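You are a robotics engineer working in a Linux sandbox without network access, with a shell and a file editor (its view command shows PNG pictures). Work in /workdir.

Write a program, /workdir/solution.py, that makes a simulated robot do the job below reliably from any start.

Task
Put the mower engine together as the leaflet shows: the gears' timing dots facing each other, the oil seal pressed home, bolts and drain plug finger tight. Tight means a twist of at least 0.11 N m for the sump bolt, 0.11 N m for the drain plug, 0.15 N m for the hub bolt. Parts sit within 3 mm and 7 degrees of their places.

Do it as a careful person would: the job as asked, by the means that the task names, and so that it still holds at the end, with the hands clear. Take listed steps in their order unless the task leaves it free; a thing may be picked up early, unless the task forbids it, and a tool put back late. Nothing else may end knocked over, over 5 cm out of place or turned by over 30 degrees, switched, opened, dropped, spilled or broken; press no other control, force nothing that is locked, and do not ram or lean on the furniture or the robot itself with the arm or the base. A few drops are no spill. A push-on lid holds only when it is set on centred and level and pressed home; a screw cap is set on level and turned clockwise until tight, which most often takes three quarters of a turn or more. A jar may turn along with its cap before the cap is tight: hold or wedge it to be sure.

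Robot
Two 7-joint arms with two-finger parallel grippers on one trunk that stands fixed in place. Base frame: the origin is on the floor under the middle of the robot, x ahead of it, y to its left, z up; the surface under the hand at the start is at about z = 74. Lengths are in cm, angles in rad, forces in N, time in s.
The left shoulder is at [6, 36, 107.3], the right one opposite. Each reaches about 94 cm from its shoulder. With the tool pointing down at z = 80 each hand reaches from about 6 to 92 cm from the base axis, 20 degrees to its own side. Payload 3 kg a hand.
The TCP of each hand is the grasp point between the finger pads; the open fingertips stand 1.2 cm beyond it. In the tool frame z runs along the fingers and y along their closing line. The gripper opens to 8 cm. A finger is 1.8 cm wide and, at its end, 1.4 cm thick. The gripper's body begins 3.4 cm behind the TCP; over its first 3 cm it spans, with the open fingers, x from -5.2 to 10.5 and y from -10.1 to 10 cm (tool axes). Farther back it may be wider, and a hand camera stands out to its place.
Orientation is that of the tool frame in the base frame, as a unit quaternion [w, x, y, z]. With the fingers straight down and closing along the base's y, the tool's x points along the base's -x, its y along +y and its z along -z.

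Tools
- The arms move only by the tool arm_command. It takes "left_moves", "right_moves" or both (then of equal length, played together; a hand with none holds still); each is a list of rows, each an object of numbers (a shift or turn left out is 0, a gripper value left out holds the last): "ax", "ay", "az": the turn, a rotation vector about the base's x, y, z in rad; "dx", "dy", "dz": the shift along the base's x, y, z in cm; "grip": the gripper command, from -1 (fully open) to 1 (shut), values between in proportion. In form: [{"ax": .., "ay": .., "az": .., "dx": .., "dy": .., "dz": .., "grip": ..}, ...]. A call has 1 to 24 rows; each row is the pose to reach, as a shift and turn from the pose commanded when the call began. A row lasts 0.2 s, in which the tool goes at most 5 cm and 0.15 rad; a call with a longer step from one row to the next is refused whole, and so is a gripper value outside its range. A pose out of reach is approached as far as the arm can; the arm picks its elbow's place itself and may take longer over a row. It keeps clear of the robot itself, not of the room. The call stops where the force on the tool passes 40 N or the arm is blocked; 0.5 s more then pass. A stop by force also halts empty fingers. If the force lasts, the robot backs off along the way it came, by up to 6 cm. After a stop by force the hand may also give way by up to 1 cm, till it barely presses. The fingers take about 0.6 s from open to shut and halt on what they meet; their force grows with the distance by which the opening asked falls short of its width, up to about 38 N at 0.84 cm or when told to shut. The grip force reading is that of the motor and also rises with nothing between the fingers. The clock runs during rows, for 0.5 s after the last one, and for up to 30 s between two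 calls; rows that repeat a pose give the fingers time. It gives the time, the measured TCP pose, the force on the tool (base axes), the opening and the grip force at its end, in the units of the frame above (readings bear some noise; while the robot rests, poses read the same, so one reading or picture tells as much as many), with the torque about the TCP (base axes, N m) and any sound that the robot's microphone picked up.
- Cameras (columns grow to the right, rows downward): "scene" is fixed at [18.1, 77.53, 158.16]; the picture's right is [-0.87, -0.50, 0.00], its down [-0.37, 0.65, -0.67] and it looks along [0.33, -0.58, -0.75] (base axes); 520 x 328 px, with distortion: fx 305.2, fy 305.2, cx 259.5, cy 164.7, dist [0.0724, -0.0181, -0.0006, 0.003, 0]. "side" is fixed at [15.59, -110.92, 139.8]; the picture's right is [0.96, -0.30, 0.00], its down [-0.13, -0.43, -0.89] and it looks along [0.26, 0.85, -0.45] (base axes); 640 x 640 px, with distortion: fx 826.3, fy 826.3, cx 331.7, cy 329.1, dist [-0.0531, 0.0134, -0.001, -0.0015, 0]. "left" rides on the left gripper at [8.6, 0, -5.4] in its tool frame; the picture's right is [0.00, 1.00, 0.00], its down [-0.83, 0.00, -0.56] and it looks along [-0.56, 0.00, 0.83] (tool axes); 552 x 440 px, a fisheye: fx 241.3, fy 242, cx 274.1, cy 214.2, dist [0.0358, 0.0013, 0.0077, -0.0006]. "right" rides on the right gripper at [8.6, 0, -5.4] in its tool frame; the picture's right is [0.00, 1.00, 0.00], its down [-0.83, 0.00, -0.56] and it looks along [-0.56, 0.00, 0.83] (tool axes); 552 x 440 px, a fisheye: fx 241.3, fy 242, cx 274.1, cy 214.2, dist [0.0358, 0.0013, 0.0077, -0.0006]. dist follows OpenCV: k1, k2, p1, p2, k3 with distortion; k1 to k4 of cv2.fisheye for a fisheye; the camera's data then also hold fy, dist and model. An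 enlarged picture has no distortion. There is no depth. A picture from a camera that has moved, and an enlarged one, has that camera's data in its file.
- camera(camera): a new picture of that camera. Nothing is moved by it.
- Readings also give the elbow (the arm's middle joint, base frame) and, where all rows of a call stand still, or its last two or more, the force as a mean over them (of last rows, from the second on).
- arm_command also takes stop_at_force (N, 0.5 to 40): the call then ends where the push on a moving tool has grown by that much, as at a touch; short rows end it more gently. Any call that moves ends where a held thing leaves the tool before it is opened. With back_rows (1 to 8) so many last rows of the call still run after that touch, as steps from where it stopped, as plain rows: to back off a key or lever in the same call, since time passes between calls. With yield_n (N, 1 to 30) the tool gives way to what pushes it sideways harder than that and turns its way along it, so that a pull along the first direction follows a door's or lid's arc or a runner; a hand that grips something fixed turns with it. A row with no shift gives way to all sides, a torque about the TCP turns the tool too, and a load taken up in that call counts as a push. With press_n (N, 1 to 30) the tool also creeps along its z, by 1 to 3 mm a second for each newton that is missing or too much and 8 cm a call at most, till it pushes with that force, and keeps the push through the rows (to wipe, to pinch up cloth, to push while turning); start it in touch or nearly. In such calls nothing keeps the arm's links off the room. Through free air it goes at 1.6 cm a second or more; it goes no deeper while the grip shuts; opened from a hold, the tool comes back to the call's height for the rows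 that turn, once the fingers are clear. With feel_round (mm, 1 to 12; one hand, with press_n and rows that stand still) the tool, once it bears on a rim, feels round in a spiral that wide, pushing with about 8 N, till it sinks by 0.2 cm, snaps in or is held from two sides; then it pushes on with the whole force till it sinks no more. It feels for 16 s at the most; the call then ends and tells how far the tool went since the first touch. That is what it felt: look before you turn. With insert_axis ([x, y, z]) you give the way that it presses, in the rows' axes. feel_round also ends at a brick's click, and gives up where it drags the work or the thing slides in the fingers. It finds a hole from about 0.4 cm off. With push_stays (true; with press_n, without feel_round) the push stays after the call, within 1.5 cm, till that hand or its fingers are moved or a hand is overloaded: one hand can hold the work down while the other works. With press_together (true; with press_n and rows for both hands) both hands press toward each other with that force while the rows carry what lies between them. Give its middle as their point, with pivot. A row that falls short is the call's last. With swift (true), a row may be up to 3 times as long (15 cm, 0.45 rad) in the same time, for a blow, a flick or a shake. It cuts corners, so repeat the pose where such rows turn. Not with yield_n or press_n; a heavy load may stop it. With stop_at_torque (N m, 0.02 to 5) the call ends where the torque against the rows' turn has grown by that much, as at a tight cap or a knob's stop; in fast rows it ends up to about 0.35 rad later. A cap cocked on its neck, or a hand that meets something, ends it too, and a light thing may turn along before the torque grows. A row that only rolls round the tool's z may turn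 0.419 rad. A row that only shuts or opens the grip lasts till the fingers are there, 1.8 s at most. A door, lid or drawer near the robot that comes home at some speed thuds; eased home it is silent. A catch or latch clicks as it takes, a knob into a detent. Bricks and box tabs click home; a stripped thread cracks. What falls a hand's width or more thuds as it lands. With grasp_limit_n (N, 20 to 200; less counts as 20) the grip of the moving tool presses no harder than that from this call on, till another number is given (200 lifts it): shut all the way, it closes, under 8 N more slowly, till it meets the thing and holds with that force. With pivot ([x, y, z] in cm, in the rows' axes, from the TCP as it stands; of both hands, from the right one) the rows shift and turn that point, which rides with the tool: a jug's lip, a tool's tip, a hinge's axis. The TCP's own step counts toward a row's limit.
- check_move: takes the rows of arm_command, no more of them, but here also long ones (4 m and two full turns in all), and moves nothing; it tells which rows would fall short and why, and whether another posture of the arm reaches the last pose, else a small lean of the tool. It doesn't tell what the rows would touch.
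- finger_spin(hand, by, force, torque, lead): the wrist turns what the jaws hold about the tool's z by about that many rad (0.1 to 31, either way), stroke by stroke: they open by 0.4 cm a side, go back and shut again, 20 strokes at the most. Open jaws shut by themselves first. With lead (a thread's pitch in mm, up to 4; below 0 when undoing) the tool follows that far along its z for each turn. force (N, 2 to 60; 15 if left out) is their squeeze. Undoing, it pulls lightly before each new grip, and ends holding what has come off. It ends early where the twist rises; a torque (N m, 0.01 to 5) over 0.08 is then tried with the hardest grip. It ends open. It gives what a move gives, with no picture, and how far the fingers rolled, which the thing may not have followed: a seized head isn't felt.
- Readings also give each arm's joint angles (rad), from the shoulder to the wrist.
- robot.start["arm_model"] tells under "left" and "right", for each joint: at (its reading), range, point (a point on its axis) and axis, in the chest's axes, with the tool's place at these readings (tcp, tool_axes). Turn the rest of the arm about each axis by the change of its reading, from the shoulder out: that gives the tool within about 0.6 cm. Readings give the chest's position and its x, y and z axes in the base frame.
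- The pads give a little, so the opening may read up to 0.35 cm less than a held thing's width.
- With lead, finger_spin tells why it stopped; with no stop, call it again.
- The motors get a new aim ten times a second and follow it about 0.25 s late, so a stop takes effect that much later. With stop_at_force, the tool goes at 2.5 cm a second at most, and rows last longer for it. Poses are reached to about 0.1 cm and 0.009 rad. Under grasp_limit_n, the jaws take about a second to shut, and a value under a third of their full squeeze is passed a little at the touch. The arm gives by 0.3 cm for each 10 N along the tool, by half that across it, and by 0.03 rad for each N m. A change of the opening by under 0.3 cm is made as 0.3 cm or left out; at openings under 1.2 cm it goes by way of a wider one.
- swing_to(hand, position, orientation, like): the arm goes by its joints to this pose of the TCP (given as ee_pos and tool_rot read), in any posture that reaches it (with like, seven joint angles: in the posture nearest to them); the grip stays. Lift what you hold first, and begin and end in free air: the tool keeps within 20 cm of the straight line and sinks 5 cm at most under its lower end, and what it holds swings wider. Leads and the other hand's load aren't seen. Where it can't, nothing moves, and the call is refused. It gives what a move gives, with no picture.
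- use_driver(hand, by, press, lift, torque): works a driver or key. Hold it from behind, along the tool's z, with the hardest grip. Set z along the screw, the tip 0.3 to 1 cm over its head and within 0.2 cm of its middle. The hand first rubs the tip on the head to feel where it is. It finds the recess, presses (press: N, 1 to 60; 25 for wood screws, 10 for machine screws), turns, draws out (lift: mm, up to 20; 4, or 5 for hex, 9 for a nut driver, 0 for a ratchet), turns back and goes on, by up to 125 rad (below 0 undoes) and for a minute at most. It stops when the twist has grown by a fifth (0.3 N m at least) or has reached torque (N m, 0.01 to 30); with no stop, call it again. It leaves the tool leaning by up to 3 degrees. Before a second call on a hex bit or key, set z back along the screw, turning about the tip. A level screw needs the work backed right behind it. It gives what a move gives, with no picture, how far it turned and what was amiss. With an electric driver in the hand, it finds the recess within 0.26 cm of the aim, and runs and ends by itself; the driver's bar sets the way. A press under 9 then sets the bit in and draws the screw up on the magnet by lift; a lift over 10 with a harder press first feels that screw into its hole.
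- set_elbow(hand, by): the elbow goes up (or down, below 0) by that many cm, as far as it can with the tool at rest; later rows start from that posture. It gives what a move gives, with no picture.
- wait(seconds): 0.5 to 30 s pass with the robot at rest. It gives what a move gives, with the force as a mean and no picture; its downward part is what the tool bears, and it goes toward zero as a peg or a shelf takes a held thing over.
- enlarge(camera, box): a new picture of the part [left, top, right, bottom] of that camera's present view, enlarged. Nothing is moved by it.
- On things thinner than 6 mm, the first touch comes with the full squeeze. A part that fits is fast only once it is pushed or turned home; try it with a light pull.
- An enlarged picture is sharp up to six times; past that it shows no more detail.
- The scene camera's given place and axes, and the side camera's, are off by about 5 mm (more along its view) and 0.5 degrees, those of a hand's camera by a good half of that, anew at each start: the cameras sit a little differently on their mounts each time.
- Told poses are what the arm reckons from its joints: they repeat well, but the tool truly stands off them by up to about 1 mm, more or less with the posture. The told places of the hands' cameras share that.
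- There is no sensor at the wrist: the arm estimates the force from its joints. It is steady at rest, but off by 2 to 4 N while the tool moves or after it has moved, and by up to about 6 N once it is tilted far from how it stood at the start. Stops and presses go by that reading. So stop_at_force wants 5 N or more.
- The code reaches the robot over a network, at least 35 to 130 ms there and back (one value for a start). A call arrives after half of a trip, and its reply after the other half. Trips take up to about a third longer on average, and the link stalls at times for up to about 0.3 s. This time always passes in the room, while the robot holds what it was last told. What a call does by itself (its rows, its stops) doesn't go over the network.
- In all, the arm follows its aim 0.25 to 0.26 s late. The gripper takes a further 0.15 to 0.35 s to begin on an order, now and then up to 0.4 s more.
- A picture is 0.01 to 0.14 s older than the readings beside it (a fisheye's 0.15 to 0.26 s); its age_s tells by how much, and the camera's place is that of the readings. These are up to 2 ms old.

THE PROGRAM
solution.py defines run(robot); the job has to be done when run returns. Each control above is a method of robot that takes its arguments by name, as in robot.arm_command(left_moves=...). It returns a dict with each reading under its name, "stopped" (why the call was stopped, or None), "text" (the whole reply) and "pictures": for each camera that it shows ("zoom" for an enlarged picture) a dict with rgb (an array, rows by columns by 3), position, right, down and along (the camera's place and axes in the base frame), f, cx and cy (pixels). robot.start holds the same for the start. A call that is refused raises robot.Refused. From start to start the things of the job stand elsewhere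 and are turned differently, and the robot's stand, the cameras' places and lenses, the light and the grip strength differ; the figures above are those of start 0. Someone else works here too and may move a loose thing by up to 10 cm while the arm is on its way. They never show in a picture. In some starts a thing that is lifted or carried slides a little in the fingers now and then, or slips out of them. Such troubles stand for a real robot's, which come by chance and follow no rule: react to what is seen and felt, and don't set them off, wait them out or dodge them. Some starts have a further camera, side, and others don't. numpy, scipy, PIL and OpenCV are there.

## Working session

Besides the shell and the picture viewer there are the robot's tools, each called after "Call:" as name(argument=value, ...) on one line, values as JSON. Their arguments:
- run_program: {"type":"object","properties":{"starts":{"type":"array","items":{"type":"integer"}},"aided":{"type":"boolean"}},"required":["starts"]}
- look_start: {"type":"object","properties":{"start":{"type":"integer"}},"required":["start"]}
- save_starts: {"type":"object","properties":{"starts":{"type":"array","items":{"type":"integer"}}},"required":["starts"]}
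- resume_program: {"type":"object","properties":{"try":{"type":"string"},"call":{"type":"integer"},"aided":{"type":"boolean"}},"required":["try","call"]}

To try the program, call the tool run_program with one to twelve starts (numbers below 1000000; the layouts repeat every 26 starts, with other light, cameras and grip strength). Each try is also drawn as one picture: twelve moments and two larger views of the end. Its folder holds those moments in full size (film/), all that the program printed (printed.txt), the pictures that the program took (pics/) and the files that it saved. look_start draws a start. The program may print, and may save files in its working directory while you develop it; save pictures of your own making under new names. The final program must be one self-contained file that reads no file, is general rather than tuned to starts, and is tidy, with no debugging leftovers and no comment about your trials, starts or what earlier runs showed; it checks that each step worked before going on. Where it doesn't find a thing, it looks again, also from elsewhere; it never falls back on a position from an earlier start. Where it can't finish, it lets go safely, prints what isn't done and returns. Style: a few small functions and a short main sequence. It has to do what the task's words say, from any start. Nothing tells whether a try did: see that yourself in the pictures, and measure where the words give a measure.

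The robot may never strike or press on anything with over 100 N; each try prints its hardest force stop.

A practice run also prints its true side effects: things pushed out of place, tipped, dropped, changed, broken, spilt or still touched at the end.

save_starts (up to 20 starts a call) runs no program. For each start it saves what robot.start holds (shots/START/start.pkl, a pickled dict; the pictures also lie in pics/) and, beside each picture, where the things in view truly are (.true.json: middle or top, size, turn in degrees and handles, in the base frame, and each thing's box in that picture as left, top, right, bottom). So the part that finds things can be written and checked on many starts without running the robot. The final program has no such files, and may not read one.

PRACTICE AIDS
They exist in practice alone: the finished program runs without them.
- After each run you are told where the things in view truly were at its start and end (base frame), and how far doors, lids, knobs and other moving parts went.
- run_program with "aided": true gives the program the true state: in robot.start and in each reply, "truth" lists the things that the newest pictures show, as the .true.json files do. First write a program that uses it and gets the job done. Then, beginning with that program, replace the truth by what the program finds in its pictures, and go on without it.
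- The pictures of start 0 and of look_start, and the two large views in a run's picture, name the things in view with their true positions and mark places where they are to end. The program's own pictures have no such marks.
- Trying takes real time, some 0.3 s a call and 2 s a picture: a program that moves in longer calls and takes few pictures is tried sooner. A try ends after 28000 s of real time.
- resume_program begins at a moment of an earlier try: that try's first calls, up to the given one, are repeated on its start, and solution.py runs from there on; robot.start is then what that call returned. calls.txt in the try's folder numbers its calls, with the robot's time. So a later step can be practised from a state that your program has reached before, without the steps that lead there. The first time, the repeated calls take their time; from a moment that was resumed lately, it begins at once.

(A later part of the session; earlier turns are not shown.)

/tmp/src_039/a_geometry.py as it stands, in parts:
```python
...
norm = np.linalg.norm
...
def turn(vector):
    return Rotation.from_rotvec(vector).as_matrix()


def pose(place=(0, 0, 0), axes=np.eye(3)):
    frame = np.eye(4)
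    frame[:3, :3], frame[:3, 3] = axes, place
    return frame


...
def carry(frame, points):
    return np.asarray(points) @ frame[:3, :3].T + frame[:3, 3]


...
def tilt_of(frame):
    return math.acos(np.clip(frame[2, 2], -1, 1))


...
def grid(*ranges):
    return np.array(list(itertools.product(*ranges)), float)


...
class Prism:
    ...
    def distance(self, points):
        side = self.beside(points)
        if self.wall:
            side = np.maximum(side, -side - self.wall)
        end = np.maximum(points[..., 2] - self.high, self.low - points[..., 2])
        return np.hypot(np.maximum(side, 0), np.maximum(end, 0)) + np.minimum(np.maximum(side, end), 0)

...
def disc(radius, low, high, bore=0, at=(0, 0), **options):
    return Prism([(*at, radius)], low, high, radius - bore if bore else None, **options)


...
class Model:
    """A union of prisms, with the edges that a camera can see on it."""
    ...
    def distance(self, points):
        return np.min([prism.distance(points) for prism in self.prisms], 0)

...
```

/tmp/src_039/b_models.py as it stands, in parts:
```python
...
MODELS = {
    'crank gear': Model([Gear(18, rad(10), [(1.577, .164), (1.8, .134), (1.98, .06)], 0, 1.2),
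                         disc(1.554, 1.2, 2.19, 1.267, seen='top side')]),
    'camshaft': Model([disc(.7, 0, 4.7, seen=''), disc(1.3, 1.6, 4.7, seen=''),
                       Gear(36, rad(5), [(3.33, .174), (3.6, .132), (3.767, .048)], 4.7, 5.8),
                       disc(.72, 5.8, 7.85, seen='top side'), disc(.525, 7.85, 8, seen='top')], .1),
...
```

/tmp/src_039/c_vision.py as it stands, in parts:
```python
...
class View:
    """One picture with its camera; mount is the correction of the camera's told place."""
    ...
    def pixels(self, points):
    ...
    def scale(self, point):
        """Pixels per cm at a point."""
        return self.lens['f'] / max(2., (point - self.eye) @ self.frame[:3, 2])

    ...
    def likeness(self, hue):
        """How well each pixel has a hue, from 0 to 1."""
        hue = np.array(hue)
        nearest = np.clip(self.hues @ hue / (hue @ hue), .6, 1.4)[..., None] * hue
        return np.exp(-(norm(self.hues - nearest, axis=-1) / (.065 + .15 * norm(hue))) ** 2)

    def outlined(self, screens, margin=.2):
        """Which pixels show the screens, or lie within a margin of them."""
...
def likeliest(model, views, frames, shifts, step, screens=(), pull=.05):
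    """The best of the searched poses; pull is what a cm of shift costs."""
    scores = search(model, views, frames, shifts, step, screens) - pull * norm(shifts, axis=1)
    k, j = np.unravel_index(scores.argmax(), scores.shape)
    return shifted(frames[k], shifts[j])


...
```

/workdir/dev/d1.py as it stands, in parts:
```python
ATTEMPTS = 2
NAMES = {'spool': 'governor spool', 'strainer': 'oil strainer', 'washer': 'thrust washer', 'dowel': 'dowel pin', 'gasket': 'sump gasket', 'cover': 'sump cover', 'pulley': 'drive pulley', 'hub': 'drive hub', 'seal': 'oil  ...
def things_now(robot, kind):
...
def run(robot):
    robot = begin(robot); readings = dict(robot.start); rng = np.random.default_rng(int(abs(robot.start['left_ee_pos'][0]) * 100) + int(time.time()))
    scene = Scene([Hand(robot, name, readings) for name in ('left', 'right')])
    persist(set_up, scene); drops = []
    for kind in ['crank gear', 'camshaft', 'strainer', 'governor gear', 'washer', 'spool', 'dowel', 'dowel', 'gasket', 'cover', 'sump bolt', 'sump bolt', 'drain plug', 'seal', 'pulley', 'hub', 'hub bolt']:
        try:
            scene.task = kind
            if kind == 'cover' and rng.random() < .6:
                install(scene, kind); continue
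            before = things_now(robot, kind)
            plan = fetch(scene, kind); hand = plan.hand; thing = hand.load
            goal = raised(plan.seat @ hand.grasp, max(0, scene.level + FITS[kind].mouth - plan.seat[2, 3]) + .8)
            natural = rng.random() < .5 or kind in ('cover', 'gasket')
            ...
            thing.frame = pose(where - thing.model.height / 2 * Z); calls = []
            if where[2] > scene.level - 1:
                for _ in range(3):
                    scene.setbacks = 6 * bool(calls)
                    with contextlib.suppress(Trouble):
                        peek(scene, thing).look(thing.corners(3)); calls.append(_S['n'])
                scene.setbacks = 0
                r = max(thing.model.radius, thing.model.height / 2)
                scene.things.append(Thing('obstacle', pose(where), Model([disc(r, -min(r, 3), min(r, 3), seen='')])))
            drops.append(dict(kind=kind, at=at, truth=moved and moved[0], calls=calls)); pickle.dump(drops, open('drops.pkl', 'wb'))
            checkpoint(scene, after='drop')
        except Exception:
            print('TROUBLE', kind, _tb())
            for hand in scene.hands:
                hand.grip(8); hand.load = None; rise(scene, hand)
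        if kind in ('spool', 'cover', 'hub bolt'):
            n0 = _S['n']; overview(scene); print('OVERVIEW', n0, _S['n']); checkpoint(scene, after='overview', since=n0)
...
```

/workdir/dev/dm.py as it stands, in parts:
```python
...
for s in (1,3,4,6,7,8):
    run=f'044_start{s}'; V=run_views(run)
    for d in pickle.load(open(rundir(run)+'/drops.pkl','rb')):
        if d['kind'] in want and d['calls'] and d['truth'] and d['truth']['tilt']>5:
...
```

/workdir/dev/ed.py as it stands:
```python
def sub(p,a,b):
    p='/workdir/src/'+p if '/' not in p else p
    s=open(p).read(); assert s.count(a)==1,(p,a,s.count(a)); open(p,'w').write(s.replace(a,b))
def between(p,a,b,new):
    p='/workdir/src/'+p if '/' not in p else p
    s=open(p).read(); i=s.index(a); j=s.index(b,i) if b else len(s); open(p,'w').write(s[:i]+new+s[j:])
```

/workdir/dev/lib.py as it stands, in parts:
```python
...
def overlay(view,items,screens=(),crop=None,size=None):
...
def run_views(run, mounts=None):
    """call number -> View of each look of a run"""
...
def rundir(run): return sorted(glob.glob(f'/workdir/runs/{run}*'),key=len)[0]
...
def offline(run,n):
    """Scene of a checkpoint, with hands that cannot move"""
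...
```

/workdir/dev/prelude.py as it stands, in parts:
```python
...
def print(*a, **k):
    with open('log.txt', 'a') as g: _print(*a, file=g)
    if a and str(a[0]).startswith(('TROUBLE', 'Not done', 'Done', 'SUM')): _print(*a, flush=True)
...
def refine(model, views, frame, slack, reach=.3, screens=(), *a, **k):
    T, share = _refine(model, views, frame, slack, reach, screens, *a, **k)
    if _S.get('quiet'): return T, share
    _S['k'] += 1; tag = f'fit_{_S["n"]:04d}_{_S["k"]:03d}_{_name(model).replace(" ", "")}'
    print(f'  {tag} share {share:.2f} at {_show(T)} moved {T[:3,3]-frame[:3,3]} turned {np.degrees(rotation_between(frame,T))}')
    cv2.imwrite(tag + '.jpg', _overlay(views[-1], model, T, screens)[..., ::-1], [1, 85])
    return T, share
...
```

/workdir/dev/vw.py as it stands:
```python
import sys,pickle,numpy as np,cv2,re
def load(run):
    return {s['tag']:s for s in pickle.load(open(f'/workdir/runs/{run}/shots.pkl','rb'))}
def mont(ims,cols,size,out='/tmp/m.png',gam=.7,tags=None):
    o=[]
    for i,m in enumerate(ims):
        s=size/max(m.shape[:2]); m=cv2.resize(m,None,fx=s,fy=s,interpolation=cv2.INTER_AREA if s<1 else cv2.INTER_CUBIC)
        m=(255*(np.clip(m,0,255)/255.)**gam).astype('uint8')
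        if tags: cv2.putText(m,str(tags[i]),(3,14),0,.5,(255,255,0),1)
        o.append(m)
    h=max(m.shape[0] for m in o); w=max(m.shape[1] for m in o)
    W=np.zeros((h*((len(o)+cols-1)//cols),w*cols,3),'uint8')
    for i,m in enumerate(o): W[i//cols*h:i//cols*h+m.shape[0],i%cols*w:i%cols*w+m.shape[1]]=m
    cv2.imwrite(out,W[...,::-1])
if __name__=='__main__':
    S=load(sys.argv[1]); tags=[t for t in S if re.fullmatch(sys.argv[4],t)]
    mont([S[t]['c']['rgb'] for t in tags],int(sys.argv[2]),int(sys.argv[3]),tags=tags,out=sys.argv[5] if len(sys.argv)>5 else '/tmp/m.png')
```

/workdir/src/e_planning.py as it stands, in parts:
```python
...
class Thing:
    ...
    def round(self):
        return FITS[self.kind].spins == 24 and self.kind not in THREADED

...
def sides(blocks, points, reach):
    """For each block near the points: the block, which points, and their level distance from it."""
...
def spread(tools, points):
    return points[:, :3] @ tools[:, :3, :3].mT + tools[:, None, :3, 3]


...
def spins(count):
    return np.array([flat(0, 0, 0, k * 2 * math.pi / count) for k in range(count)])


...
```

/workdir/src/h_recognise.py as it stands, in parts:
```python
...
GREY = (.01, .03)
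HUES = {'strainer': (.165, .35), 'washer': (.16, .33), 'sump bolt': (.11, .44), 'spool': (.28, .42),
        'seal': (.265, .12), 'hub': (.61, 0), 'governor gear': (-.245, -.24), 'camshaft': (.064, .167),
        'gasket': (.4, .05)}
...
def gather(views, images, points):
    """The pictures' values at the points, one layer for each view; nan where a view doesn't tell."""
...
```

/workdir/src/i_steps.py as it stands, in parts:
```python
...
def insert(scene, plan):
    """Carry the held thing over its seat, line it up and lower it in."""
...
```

View /tmp/m.png

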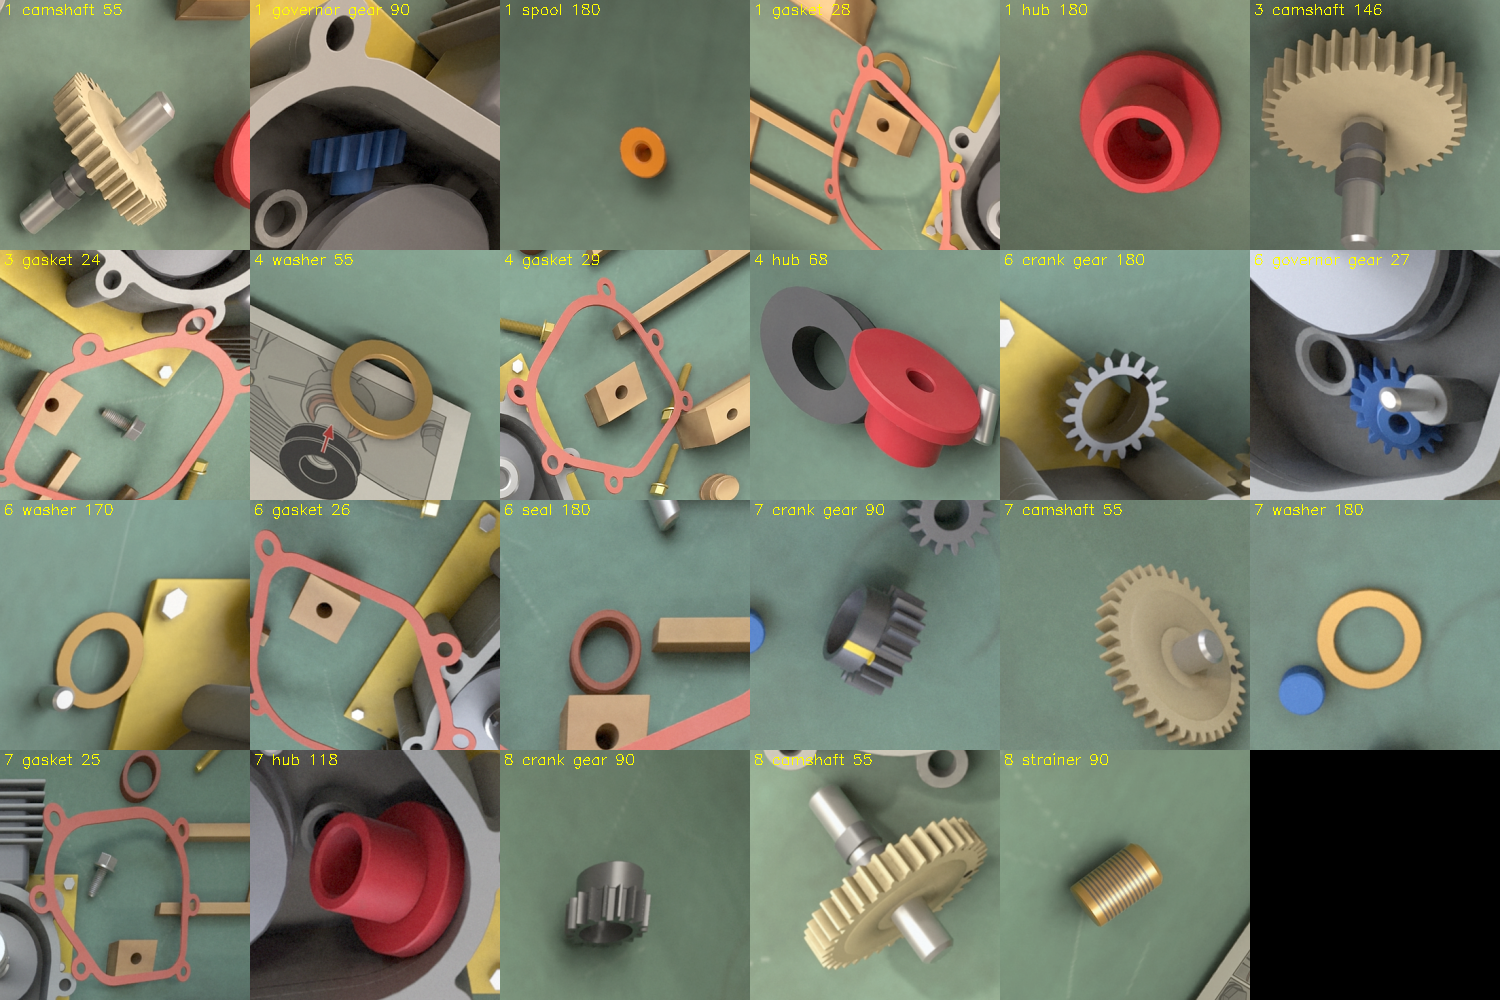

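```bash
cd /workdir && for s in 4 7; do for n in $(grep "left the tool" runs/044_start$s/log.txt | awk '{print $1}'); do echo "-- $s $n"; dev/lg 044_start$s $((n-4)) $((n)) '^( [0-9]|>> pick)' 150; done; done
```

```text
-- 4 131
 127 t243 arm_c l 9x[-0.06,0.0,-3.44] {'saf': 10.0} -> [-14.52,-10.39,2.45] side 162 tilt 18.3 F[2.0,-0.7,3.6] o2.49 g0.1 w1
 128 t244 arm_c l 2x[0.0,0.0,0.0] g0.0 {'grasp_limit_n': 200} -> [-14.52,-10.39,2.45] side 162 tilt 18.3 F[1.9,-0.7,3.7] o1.97 g43.7 w1
 129 t247 arm_c l 12x[0.0,0.0,9.72] -> [-14.54,-10.37,12.15] side 162 tilt 18.3 F[1.9,-1.8,-0.1] o1.97 g44.1 w4
 130 t249 swing l -> [-11.26,-7.23,15.74] side 151 tilt 13.8 F[1.2,-0.6,2.1] o1.97 g43.8 dq 0.02 w2
 131 t250 swing l -> [-9.49,-5.44,17.01] side 146 tilt 11.7 F[2.4,-0.6,1.2] o0.0 g33.6 dq 0.21 w1 heard: thud stopped (left hand): the held thing left
-- 4 414
 410 t700 arm_c r 9x[0.02,0.03,-3.48] {'saf': 10.0} -> [-10.68,-39.53,1.71] side 57 tilt 51.2 F[-0.7,0.5,-0.1] o5.71 g0.0 w1
 411 t702 arm_c r 2x[0.0,0.0,0.0] g0.0 {'grasp_limit_n': 200} -> [-10.68,-39.53,1.71] side 57 tilt 51.2 F[-0.8,0.5,-0.2] o5.1 g43.2 w2
 412 t705 arm_c r 10x[0.0,0.0,7.54] -> [-10.68,-39.51,9.23] side 58 tilt 51.0 F[-1.0,1.1,-1.2] o5.1 g43.3 w3
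 413 t707 swing r -> [-0.59,-40.6,9.23] side 77 tilt 56.0 F[-1.5,-0.1,-1.6] o5.1 g44.0 dq 0.02 w2
 414 t709 swing r -> [7.96,-39.31,9.3] side 95 tilt 57.1 F[-0.4,0.1,-1.8] o0.0 g26.7 dq 0.01 w1 stopped (right hand): the held thing left the tool
-- 4 548
 544 t924 arm_c r 2x[0.0,0.0,0.0] g0.0 {'grasp_limit_n': 200} -> [8.85,20.17,1.57] side 42 tilt 1.8 F[-0.3,0.7,0.0] o2.09 g44.1 w1
 545 t926 arm_c r 8x[0.0,0.0,5.82] -> [8.91,20.11,7.39] side 42 tilt 2.0 F[-0.8,-1.1,-1.9] o2.09 g43.5 w2
 546 t928 swing r -> [3.72,23.65,7.34] side 42 tilt 2.0 F[0.5,-0.9,-0.1] o2.09 g43.7 dq 0.01 w1
 547 t929 swing r -> [-1.66,26.46,7.34] side 42 tilt 1.8 F[0.3,0.1,-0.7] o1.19 g0.1 dq 0.02 w1
 548 t929 arm_c r 6x[0.0,0.0,-3.79] {'saf': 10.0} -> [-1.67,26.48,7.35] side 42 tilt 2.0 F[0.1,-0.1,0.4] o0.0 g33.7 w0 stopped in row 1 (right hand): 
-- 7 272
 268 t539 swing l -> [11.91,26.5,7.84] side -98 tilt 34.2 F[0.3,2.0,-2.3] o1.15 g31.3 dq 0.02 w1
 269 t540 swing l -> [8.27,34.2,7.71] side -103 tilt 33.4 F[-0.6,2.7,-3.0] o1.15 g31.0 dq 0.01 w2
 270 t542 swing l -> [2.9,41.02,7.77] side -108 tilt 34.3 F[-0.1,1.5,-0.9] o1.15 g31.3 dq 0.01 w2
 271 t543 swing l -> [-3.86,46.67,7.73] side -113 tilt 36.0 F[-1.0,1.9,-3.1] o1.15 g30.6 dq 0.01 w1
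 272 t544 swing l -> [-8.83,49.71,7.65] side -116 tilt 37.7 F[0.3,0.7,-1.6] o0.0 g22.2 dq 0.07 w1 stopped (left hand): the held thing left the tool
-- 7 404
>> pick 400 t748 cover@[-12.0,34.0,2.7] left cost 4.0 w4.36
 401 t750 arm_c l 2x[0.0,0.0,0.0] g5.3 -> [-11.82,34.14,8.62] side -154 tilt 50.0 F[-0.3,1.0,-3.6] o5.29 g0.0 w1
 402 t752 arm_c l 9x[-0.0,-0.0,-3.49] {'saf': 10.0} -> [-11.84,34.15,5.06] side -154 tilt 50.0 F[1.4,0.9,-2.2] o5.29 g0.1 w1
 403 t754 arm_c l 2x[0.0,0.0,0.0] g0.0 {'grasp_limit_n': 200} -> [-11.84,34.15,5.07] side -154 tilt 50.0 F[1.2,0.9,-2.2] o4.38 g30.7 w4
 404 t756 arm_c l 10x[0.0,0.0,7.49] -> [-11.84,34.18,11.08] side -155 tilt 49.9 F[1.6,0.0,-2.9] o3.38 g0.0 w3 stopped in row 7 (left hand): the held t
```

```bash
cd /workdir && cat > dev/hunt.py <<'EOF'
def all_round(model):
    """The same solid with the edges of all its sides."""
    prisms = [copy.copy(prism) for prism in model.prisms]
    for prism in prisms:
        prism.seen = prism.seen and 'top bottom side'
    return Model(prisms, model.spacing)

import copy
MODELS['camshaft'] = Model([disc(.7, 0, 1.6, seen='side'), *MODELS['camshaft'].prisms[1:]], .1)
TUMBLED = {kind: all_round(model) for kind, model in MODELS.items()}

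def gaps(view, tint, point):
    """For each pixel, a cost that grows with its distance from the tinted ones."""
    tinted = cv2.blur(np.nan_to_num(tint).astype('f4'), (3, 3)) > .45
    away = cv2.distanceTransform((~tinted).astype('u1'), cv2.DIST_L2, 3) / view.scale(point)
    return np.log1p(np.minimum(away, np.where(np.isnan(tint), .25, 6)) / .1)


def fill_colour(model, views, tints, point, chance, count=300):
    """Frames near a point, the best first, in which a model covers just the tinted pixels."""
    middle, skin = model.height / 2 * Z, model.skin(model.radius / 8)
    skin = chance.choice(skin[model.distance(skin) > -.02], 70) - middle
    maps = [gaps(view, tint, point) for view, tint in zip(views, tints)]
    frames = np.tile(pose(point), (count, 1, 1))
    frames[:, :3, :3] = turn(chance.normal(0, .25 if model.radius > 5 else 9, (count, 3)) * (1, 1, 0)) @ turn(chance.uniform(0, 7, (count, 1)) * Z)
    costs = np.full(count, np.inf)
    for k, step in enumerate(np.geomspace(.5, .02, 70)):
        tried = frames.copy()
        tried[:, :3, 3] += chance.normal(0, step * (1.5 + model.radius / 2), (count, 3)) * (chance.random((count, 1)) < .6)
        tried[:, :3, :3] = turn(chance.normal(0, step, (count, 3)) * (chance.random((count, 1)) < .6)) @ tried[:, :3, :3]
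        new = np.nan_to_num(gather(views, maps, spread(tried, skin)), nan=1.25).mean((0, 2))
        frames[new < costs], costs = tried[new < costs], np.minimum(new, costs)
    return frames[costs.argsort()] @ pose(-middle), np.sort(costs)


def phases(model):
    count = max(prism.count if isinstance(prism, Gear) else 6 * (len(prism.circles) == 6) for prism in model.prisms)
    return spins(4 * count)[:4] if count else spins(1)


def identify(scene, kind, views, tints, point):
    model, screens, fits = TUMBLED[kind], scene.screens(), []
    middle = model.height / 2 * Z
    frames, costs = fill_colour(model, views, tints, point, scene.chance)
    starts = []
    for frame in frames[:150]:
        if len(starts) < 5 and all(abs(frame[:3, 2] @ other[:3, 2]) < .93 or model.radius > 5 and abs(frame[:3, 0] @ other[:3, 0]) < .95 for other in starts):
            starts.append(frame)
    if model.radius < 5:
        starts += [frame @ pose(2 * middle, turn(math.pi * X)) for frame in starts]
    for frame in starts:
        frame = likeliest(model, views, frame @ phases(model), grid(*[np.linspace(-.6, .6, 7)] * 3), .2, screens)
        frame, share = refine(model, views, frame, (.2, .2, .2, .1, .1, .1), .3, screens, centre=middle)
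        frame = likeliest(model, views, frame @ phases(model), grid(*[np.linspace(-.1, .1, 3)] * 3), .1, screens)
        frame, share = refine(model, views, frame, (.2, .2, .2, .1, .1, .1), .15, screens, centre=middle)
        fits.append((share, frame))
    return sorted(fits, key=lambda fit: -fit[0]), costs[0]
EOF
cat > dev/t_hunt.py <<'EOF'
from lib import *
exec(open('/workdir/dev/hunt.py').read())
want=sys.argv[1].split(',') if len(sys.argv)>1 and sys.argv[1]!='all' else None
ims=[]; rng=np.random.default_rng(0)
for s in (1,3,4,6,7,8):
    run=f'044_start{s}'; V=run_views(run); states=sorted(int(p[-8:-4]) for p in glob.glob(rundir(run)+'/state_*'))
    for d in pickle.load(open(rundir(run)+'/drops.pkl','rb')):
        if not(d['calls'] and d['truth']) or want and d['kind'] not in want: continue
        kind=d['kind']; scene=offline(run,min(n for n in states if n>=d['calls'][-1])); scene.things.pop()
        scene.things=[t for t in scene.things if t.kind!='obstacle']
        vs=[V[c] for c in d['calls']]; c=np.array(d['truth']['centre'])
        vs=max(itertools.combinations(vs,2),key=lambda p:min(20,norm(p[0].eye-p[1].eye))) if len(vs)>1 else vs
        t0=time.time(); tints=[]
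        for v in vs:
            tint=v.likeness(HUES.get(kind,GREY))
            if kind=='camshaft': tint=np.maximum(tint,v.likeness(GREY))
            alike=[(t.model,t.frame) for t in scene.things if t.kind in ('leaflet',) or (t.kind=='case' and kind not in HUES or t.kind=='racks' and kind in('washer','strainer','sump bolt','spool','camshaft'))]
            tints.append(np.where(v.outlined(v.screens+alike,.1),np.nan,tint))
        fits,cost=identify(scene,kind,vs,tints,c+rng.normal(0,.7,3))
        share,T=fits[0]; m=carry(T,MODELS[kind].height/2*Z)
        tl=np.degrees(tilt_of(T)); sym=kind in('dowel','washer','pulley','seal','strainer')
        err=min(abs(tl-d['truth']['tilt']),abs(180-tl-d['truth']['tilt']) if sym else 99)
        bad=err>6 or norm(m-c)>(.4 if kind not in('gasket','camshaft') else 3.2)
        print('BAD' if bad else 'ok ',s,kind,f'base {norm(vs[0].eye-vs[-1].eye):.0f} cost {cost:.2f} share {share:.2f}',[round(float(f[0]),2) for f in fits[1:4]],f'tilt {tl:.0f}/{d["truth"]["tilt"]} err {norm(m-c):.2f} {time.time()-t0:.0f}s',flush=True)
        if bad or share<.5:
            for v in vs:
                im=overlay(v,[(TUMBLED[kind],T)],scene.screens()); im=cv2.resize(im,(300,300),interpolation=cv2.INTER_AREA); cv2.putText(im,f'{s} {kind}',(3,14),0,.5,(255,255,0),1); ims.append(im)
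n=6; ims+=[np.zeros((300,300,3),'u1')]*(-len(ims)%n or n*(not ims))
cv2.imwrite('/tmp/m.png',np.concatenate([np.concatenate(ims[i:i+n],1) for i in range(0,len(ims),n)])[...,::-1])
EOF
dev/r dev/t_hunt.py
```

```text
ok  1 crank gear base 22 cost 0.37 share 0.70 [0.44, 0.42, 0.42] tilt 1/0 err 0.12 1s
BAD 1 camshaft base 13 cost 0.06 share 0.45 [0.36, 0.36, 0.33] tilt 63/55 err 0.29 2s
ok  1 governor gear base 7 cost 0.03 share 0.71 [0.67, 0.48, 0.46] tilt 89/90 err 0.18 1s
BAD 1 washer base 22 cost 0.18 share 0.32 [0.32, 0.32, 0.29] tilt 77/0 err 1.97 1s
BAD 1 spool base 7 cost 0.35 share 0.74 [0.73, 0.41, 0.38] tilt 141/180 err 0.41 1s
BAD 1 dowel base 13 cost 0.85 share 0.67 [0.67, 0.58, 0.48] tilt 161/90 err 0.99 1s
BAD 1 dowel base 27 cost 0.07 share 0.52 [0.45, 0.45, 0.42] tilt 163/90 err 1.82 1s
BAD 1 gasket base 0 cost 0.29 share 0.81 [0.5, 0.45, 0.39] tilt 104/28 err 16.61 2s
ok  1 sump bolt base 25 cost 0.08 share 0.80 [0.49, 0.49, 0.47] tilt 84/83 err 0.07 1s
ok  1 sump bolt base 18 cost 0.02 share 0.74 [0.52, 0.47, 0.42] tilt 84/83 err 0.04 1s
BAD 1 pulley base 7 cost 0.11 share 0.27 [0.26, 0.26, 0.25] tilt 102/0 err 0.31 1s
BAD 1 hub base 26 cost 0.02 share 0.52 [0.36, 0.34, 0.34] tilt 171/180 err 0.27 1s
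BAD 3 crank gear base 13 cost 0.46 share 0.43 [0.42, 0.42, 0.4] tilt 106/0 err 0.39 1s
ok  3 camshaft base 12 cost 0.01 share 0.54 [0.27, 0.27, 0.25] tilt 148/146 err 0.08 2s
BAD 3 washer base 23 cost 0.49 share 0.28 [0.26, 0.25, 0.25] tilt 74/0 err 1.71 1s
BAD 3 dowel base 2 cost 0.00 share 0.59 [0.54, 0.45, 0.41] tilt 107/90 err 4.70 1s
BAD 3 dowel base 23 cost 1.25 share 0.49 [0.34, 0.33, 0.32] tilt 133/90 err 3.89 1s
BAD 3 gasket base 13 cost 0.29 share 0.43 [0.34, 0.26, 0.25] tilt 59/24 err 8.32 2s
BAD 3 sump bolt base 7 cost 0.08 share 0.59 [0.59, 0.55, 0.5] tilt 153/83 err 1.26 1s
ok  3 seal base 18 cost 0.41 share 0.95 [0.95, 0.95, 0.95] tilt 1/0 err 0.05 1s
BAD 3 pulley base 18 cost 0.23 share 0.29 [0.29, 0.26, 0.25] tilt 149/0 err 0.47 1s
ok  4 crank gear base 23 cost 0.51 share 0.73 [0.56, 0.41, 0.39] tilt 1/0 err 0.07 1s
BAD 4 governor gear base 13 cost 0.00 share 0.45 [0.42, 0.4, 0.4] tilt 70/0 err 1.18 1s
BAD 4 washer base 7 cost 0.12 share 0.37 [0.36, 0.33, 0.32] tilt 74/55 err 3.10 1s
BAD 4 dowel base 25 cost 0.11 share 0.61 [0.56, 0.53, 0.46] tilt 109/90 err 0.03 1s
BAD 4 dowel base 7 cost 0.05 share 0.59 [0.57, 0.53, 0.52] tilt 102/90 err 0.30 1s
ok  4 gasket base 23 cost 0.84 share 0.73 [0.35, 0.32, 0.28] tilt 28/29 err 3.00 1s
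ok  4 seal base 26 cost 0.42 share 0.69 [0.69, 0.53, 0.52] tilt 4/0 err 0.11 1s
BAD 4 hub base 18 cost 0.01 share 0.31 [0.28, 0.25, 0.25] tilt 86/68 err 1.42 1s
BAD 6 crank gear base 23 cost 0.96 share 0.42 [0.38, 0.37, 0.36] tilt 113/180 err 1.51 1s
BAD 6 governor gear base 26 cost 0.04 share 0.40 [0.39, 0.38, 0.37] tilt 106/27 err 0.50 1s
BAD 6 washer base 22 cost 0.07 share 0.35 [0.34, 0.34, 0.32] tilt 92/170 err 6.07 1s
BAD 6 spool base 0 cost 0.00 share 0.78 [0.69, 0.64, 0.58] tilt 147/0 err 0.90 1s
BAD 6 dowel base 18 cost 0.40 share 0.61 [0.58, 0.44, 0.43] tilt 21/0 err 0.37 1s
ok  6 gasket base 23 cost 0.88 share 0.70 [0.32, 0.22, 0.22] tilt 26/26 err 2.99 1s
BAD 6 sump bolt base 25 cost 0.20 share 0.68 [0.68, 0.62, 0.57] tilt 128/84 err 1.34 1s
BAD 6 seal base 23 cost 0.24 share 0.55 [0.53, 0.52, 0.51] tilt 17/180 err 0.21 1s
ok  7 crank gear base 18 cost 0.04 share 0.63 [0.44, 0.41, 0.39] tilt 90/90 err 0.21 1s
ok  7 camshaft base 25 cost 0.03 share 0.65 [0.32, 0.32, 0.3] tilt 55/55 err 0.17 2s
BAD 7 washer base 7 cost 0.11 share 0.36 [0.33, 0.27, 0.23] tilt 112/180 err 1.72 1s
BAD 7 dowel base 13 cost 0.07 share 0.62 [0.6, 0.6, 0.58] tilt 149/90 err 1.89 1s
ok  7 gasket base 7 cost 0.44 share 0.53 [0.33, 0.29, 0.25] tilt 27/25 err 2.79 2s
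ok  7 sump bolt base 18 cost 0.01 share 0.72 [0.51, 0.49, 0.45] tilt 82/82 err 0.20 1s
BAD 7 pulley base 0 cost 0.15 share 0.29 [0.29, 0.28, 0.27] tilt 101/0 err 4.26 1s
BAD 7 hub base 19 cost 0.08 share 0.49 [0.39, 0.36, 0.36] tilt 108/118 err 0.26 1s
ok  8 crank gear base 19 cost 0.06 share 0.64 [0.44, 0.42, 0.41] tilt 91/90 err 0.26 1s
ok  8 camshaft base 18 cost 0.09 share 0.62 [0.32, 0.3, 0.3] tilt 55/55 err 0.18 2s
ok  8 strainer base 23 cost 0.06 share 0.65 [0.65, 0.63, 0.61] tilt 90/90 err 0.04 1s
```

```bash
cd /workdir && python3 - <<'EOF'
import sys; sys.path.insert(0,'dev')
from ed import *
between('/workdir/dev/hunt.py','def gaps(','def phases(','''def colour_misfit(view, tint, point, reach, chance):
    """A function that tells, for sets of points, how far they are from just covering the tinted pixels near a point."""
    scale, tinted = view.scale(point), cv2.blur(np.nan_to_num(tint).astype('f4'), (3, 3)) > .45
    away = cv2.distanceTransform((~tinted).astype('u1'), cv2.DIST_L2, 3) / scale
    away = np.log1p(np.minimum(away, np.where(np.isnan(tint), .25, 6)) / .1)
    blob = np.argwhere(tinted)[:, ::-1]
    blob = blob[norm(blob - view.pixels(point), axis=1) < reach * scale]
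    blob = chance.choice(blob, 40).astype('f4') if len(blob) else np.zeros((1, 2), 'f4')

    def misfit(points):
        pixels = view.pixels(points).astype('f4')
        bare = ((pixels ** 2).sum(-1)[..., None] - 2 * pixels @ blob.T).min(1) + (blob ** 2).sum(1)
        return (np.nan_to_num(gather([view], [away], points)[0], nan=1.25).mean(1)
                + np.log1p(np.maximum(np.sqrt(abs(bare)) / scale / reach - .04, 0) / .04).mean(1))
    return misfit


def fill_colour(model, views, tints, point, chance, count=240):
    """Frames near a point, the best first, in which a model covers just the tinted pixels."""
    middle, skin = model.height / 2 * Z, model.skin(model.radius / 12)
    skin = chance.choice(skin[model.distance(skin) > -.02], 100) - middle
    misfits = [colour_misfit(view, tint, point, norm(skin, axis=1).max() + 1.5, chance) for view, tint in zip(views, tints)]
    frames = np.tile(pose(point), (count, 1, 1))
    frames[:, :3, :3] = turn(chance.normal(0, .25 if model.radius > 5 else 9, (count, 3)) * (1, 1, 0)) @ turn(chance.uniform(0, 7, (count, 1)) * Z)
    costs = np.full(count, np.inf)
    for k, step in enumerate(np.geomspace(.5, .02, 80)):
        tried = frames.copy()
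        tried[:, :3, 3] += chance.normal(0, step * (1.5 + model.radius / 2), (count, 3)) * (chance.random((count, 1)) < .6)
        tried[:, :3, :3] = turn(chance.normal(0, step, (count, 3)) * (chance.random((count, 1)) < .6)) @ tried[:, :3, :3]
        new = np.mean([misfit(spread(tried, skin)) for misfit in misfits], 0) + 9 * (model.radius > 5) * (tried[:, 2, 2] < .7)
        frames[new < costs], costs = tried[new < costs], np.minimum(new, costs)
    return frames[costs.argsort()] @ pose(-middle), np.sort(costs)


''')
sub('/workdir/dev/t_hunt.py',"        vs=max(itertools.combinations(vs,2),key=lambda p:min(20,norm(p[0].eye-p[1].eye))) if len(vs)>1 else vs\n","        vs=max(itertools.combinations(vs,2),key=lambda p:min(20,norm(p[0].eye-p[1].eye))) if len(vs)>1 else vs\n        if norm(vs[0].eye-vs[-1].eye)<10: continue\n")
sub('/workdir/dev/t_hunt.py',"        if bad or share<.5:\n            for v in vs:","        if bad or share<.5:\n            for v,ti in zip(vs,tints):\n                v=View({**v.lens,'rgb':np.where((np.nan_to_num(ti)>.45)[...,None]&(np.indices(ti.shape).sum(0)%6==0)[...,None],255,v.rgb).astype('u1')},v.mount,v.screens)")
EOF
dev/r dev/t_hunt.py
```

```text
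ok  1 crank gear base 22 cost 0.49 share 0.71 [0.47, 0.46, 0.43] tilt 0/0 err 0.13 2s
ok  1 camshaft base 13 cost 0.32 share 0.52 [0.35, 0.35, 0.33] tilt 58/55 err 0.24 2s
ok  1 washer base 22 cost 0.80 share 0.75 [0.75, 0.75, 0.75] tilt 180/0 err 0.01 1s
BAD 1 dowel base 13 cost 1.07 share 0.49 [0.49, 0.47, 0.41] tilt 142/90 err 2.92 1s
BAD 1 dowel base 27 cost 1.07 share 0.44 [0.43, 0.41, 0.41] tilt 69/90 err 0.74 1s
ok  1 sump bolt base 25 cost 0.20 share 0.79 [0.5, 0.47, 0.45] tilt 84/83 err 0.07 1s
ok  1 sump bolt base 18 cost 0.12 share 0.74 [0.73, 0.47, 0.43] tilt 84/83 err 0.04 1s
BAD 1 hub base 26 cost 0.27 share 0.42 [0.39, 0.36, 0.35] tilt 7/180 err 2.77 1s
ok  3 crank gear base 13 cost 0.72 share 0.69 [0.58, 0.57, 0.44] tilt 1/0 err 0.21 1s
ok  3 camshaft base 12 cost 0.33 share 0.44 [0.28, 0.25, 0.24] tilt 146/146 err 0.12 2s
ok  3 washer base 23 cost 1.07 share 0.66 [0.66, 0.66, 0.66] tilt 1/0 err 0.28 1s
BAD 3 dowel base 23 cost 5.11 share 0.31 [0.27, 0.27, 0.26] tilt 133/90 err 7.01 1s
ok  3 gasket base 13 cost 1.64 share 0.75 [0.3, 0.28, 0.23] tilt 24/24 err 2.87 2s
ok  3 seal base 18 cost 0.60 share 0.95 [0.95, 0.95, 0.95] tilt 179/0 err 0.05 1s
ok  3 pulley base 18 cost 0.49 share 0.77 [0.73, 0.45, 0.44] tilt 0/0 err 0.07 1s
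ok  4 crank gear base 23 cost 0.64 share 0.74 [0.45, 0.43, 0.42] tilt 0/0 err 0.07 1s
ok  4 governor gear base 13 cost 0.18 share 0.77 [0.75, 0.41, 0.39] tilt 0/0 err 0.13 1s
BAD 4 dowel base 25 cost 0.23 share 0.67 [0.66, 0.65, 0.52] tilt 103/90 err 0.05 1s
ok  4 gasket base 23 cost 1.62 share 0.73 [0.26, 0.26, 0.23] tilt 28/29 err 3.00 2s
ok  4 seal base 26 cost 0.67 share 0.69 [0.68, 0.67, 0.67] tilt 176/0 err 0.10 1s
ok  4 hub base 18 cost 0.30 share 0.58 [0.29, 0.29, 0.28] tilt 69/68 err 0.04 1s
BAD 6 crank gear base 23 cost 1.08 share 0.42 [0.4, 0.38, 0.36] tilt 169/180 err 0.41 2s
BAD 6 governor gear base 26 cost 0.31 share 0.38 [0.36, 0.36, 0.35] tilt 40/27 err 0.17 1s
ok  6 washer base 22 cost 0.73 share 0.76 [0.76, 0.76, 0.76] tilt 9/170 err 0.21 1s
BAD 6 dowel base 18 cost 0.48 share 0.51 [0.5, 0.49, 0.42] tilt 12/0 err 0.47 1s
ok  6 gasket base 23 cost 1.67 share 0.38 [0.25, 0.24, 0.23] tilt 26/26 err 2.96 2s
BAD 6 sump bolt base 25 cost 0.43 share 0.66 [0.66, 0.56, 0.55] tilt 126/84 err 1.29 1s
ok  6 seal base 23 cost 0.77 share 0.58 [0.58, 0.54, 0.53] tilt 0/180 err 0.13 1s
BAD 7 crank gear base 18 cost 0.65 share 0.40 [0.4, 0.39, 0.38] tilt 76/90 err 0.71 2s
ok  7 camshaft base 25 cost 0.33 share 0.50 [0.32, 0.31, 0.31] tilt 55/55 err 0.25 2s
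BAD 7 dowel base 13 cost 0.20 share 0.62 [0.6, 0.6, 0.55] tilt 97/90 err 0.28 1s
ok  7 sump bolt base 18 cost 1.06 share 0.72 [0.52, 0.49, 0.46] tilt 82/82 err 0.20 1s
ok  7 hub base 19 cost 0.40 share 0.45 [0.44, 0.39, 0.35] tilt 113/118 err 0.10 2s
ok  8 crank gear base 19 cost 0.29 share 0.62 [0.4, 0.39, 0.39] tilt 91/90 err 0.29 2s
ok  8 camshaft base 18 cost 0.87 share 0.54 [0.3, 0.29, 0.27] tilt 56/55 err 0.28 2s
ok  8 strainer base 23 cost 0.21 share 0.66 [0.63, 0.55, 0.53] tilt 90/90 err 0.06 1s
```

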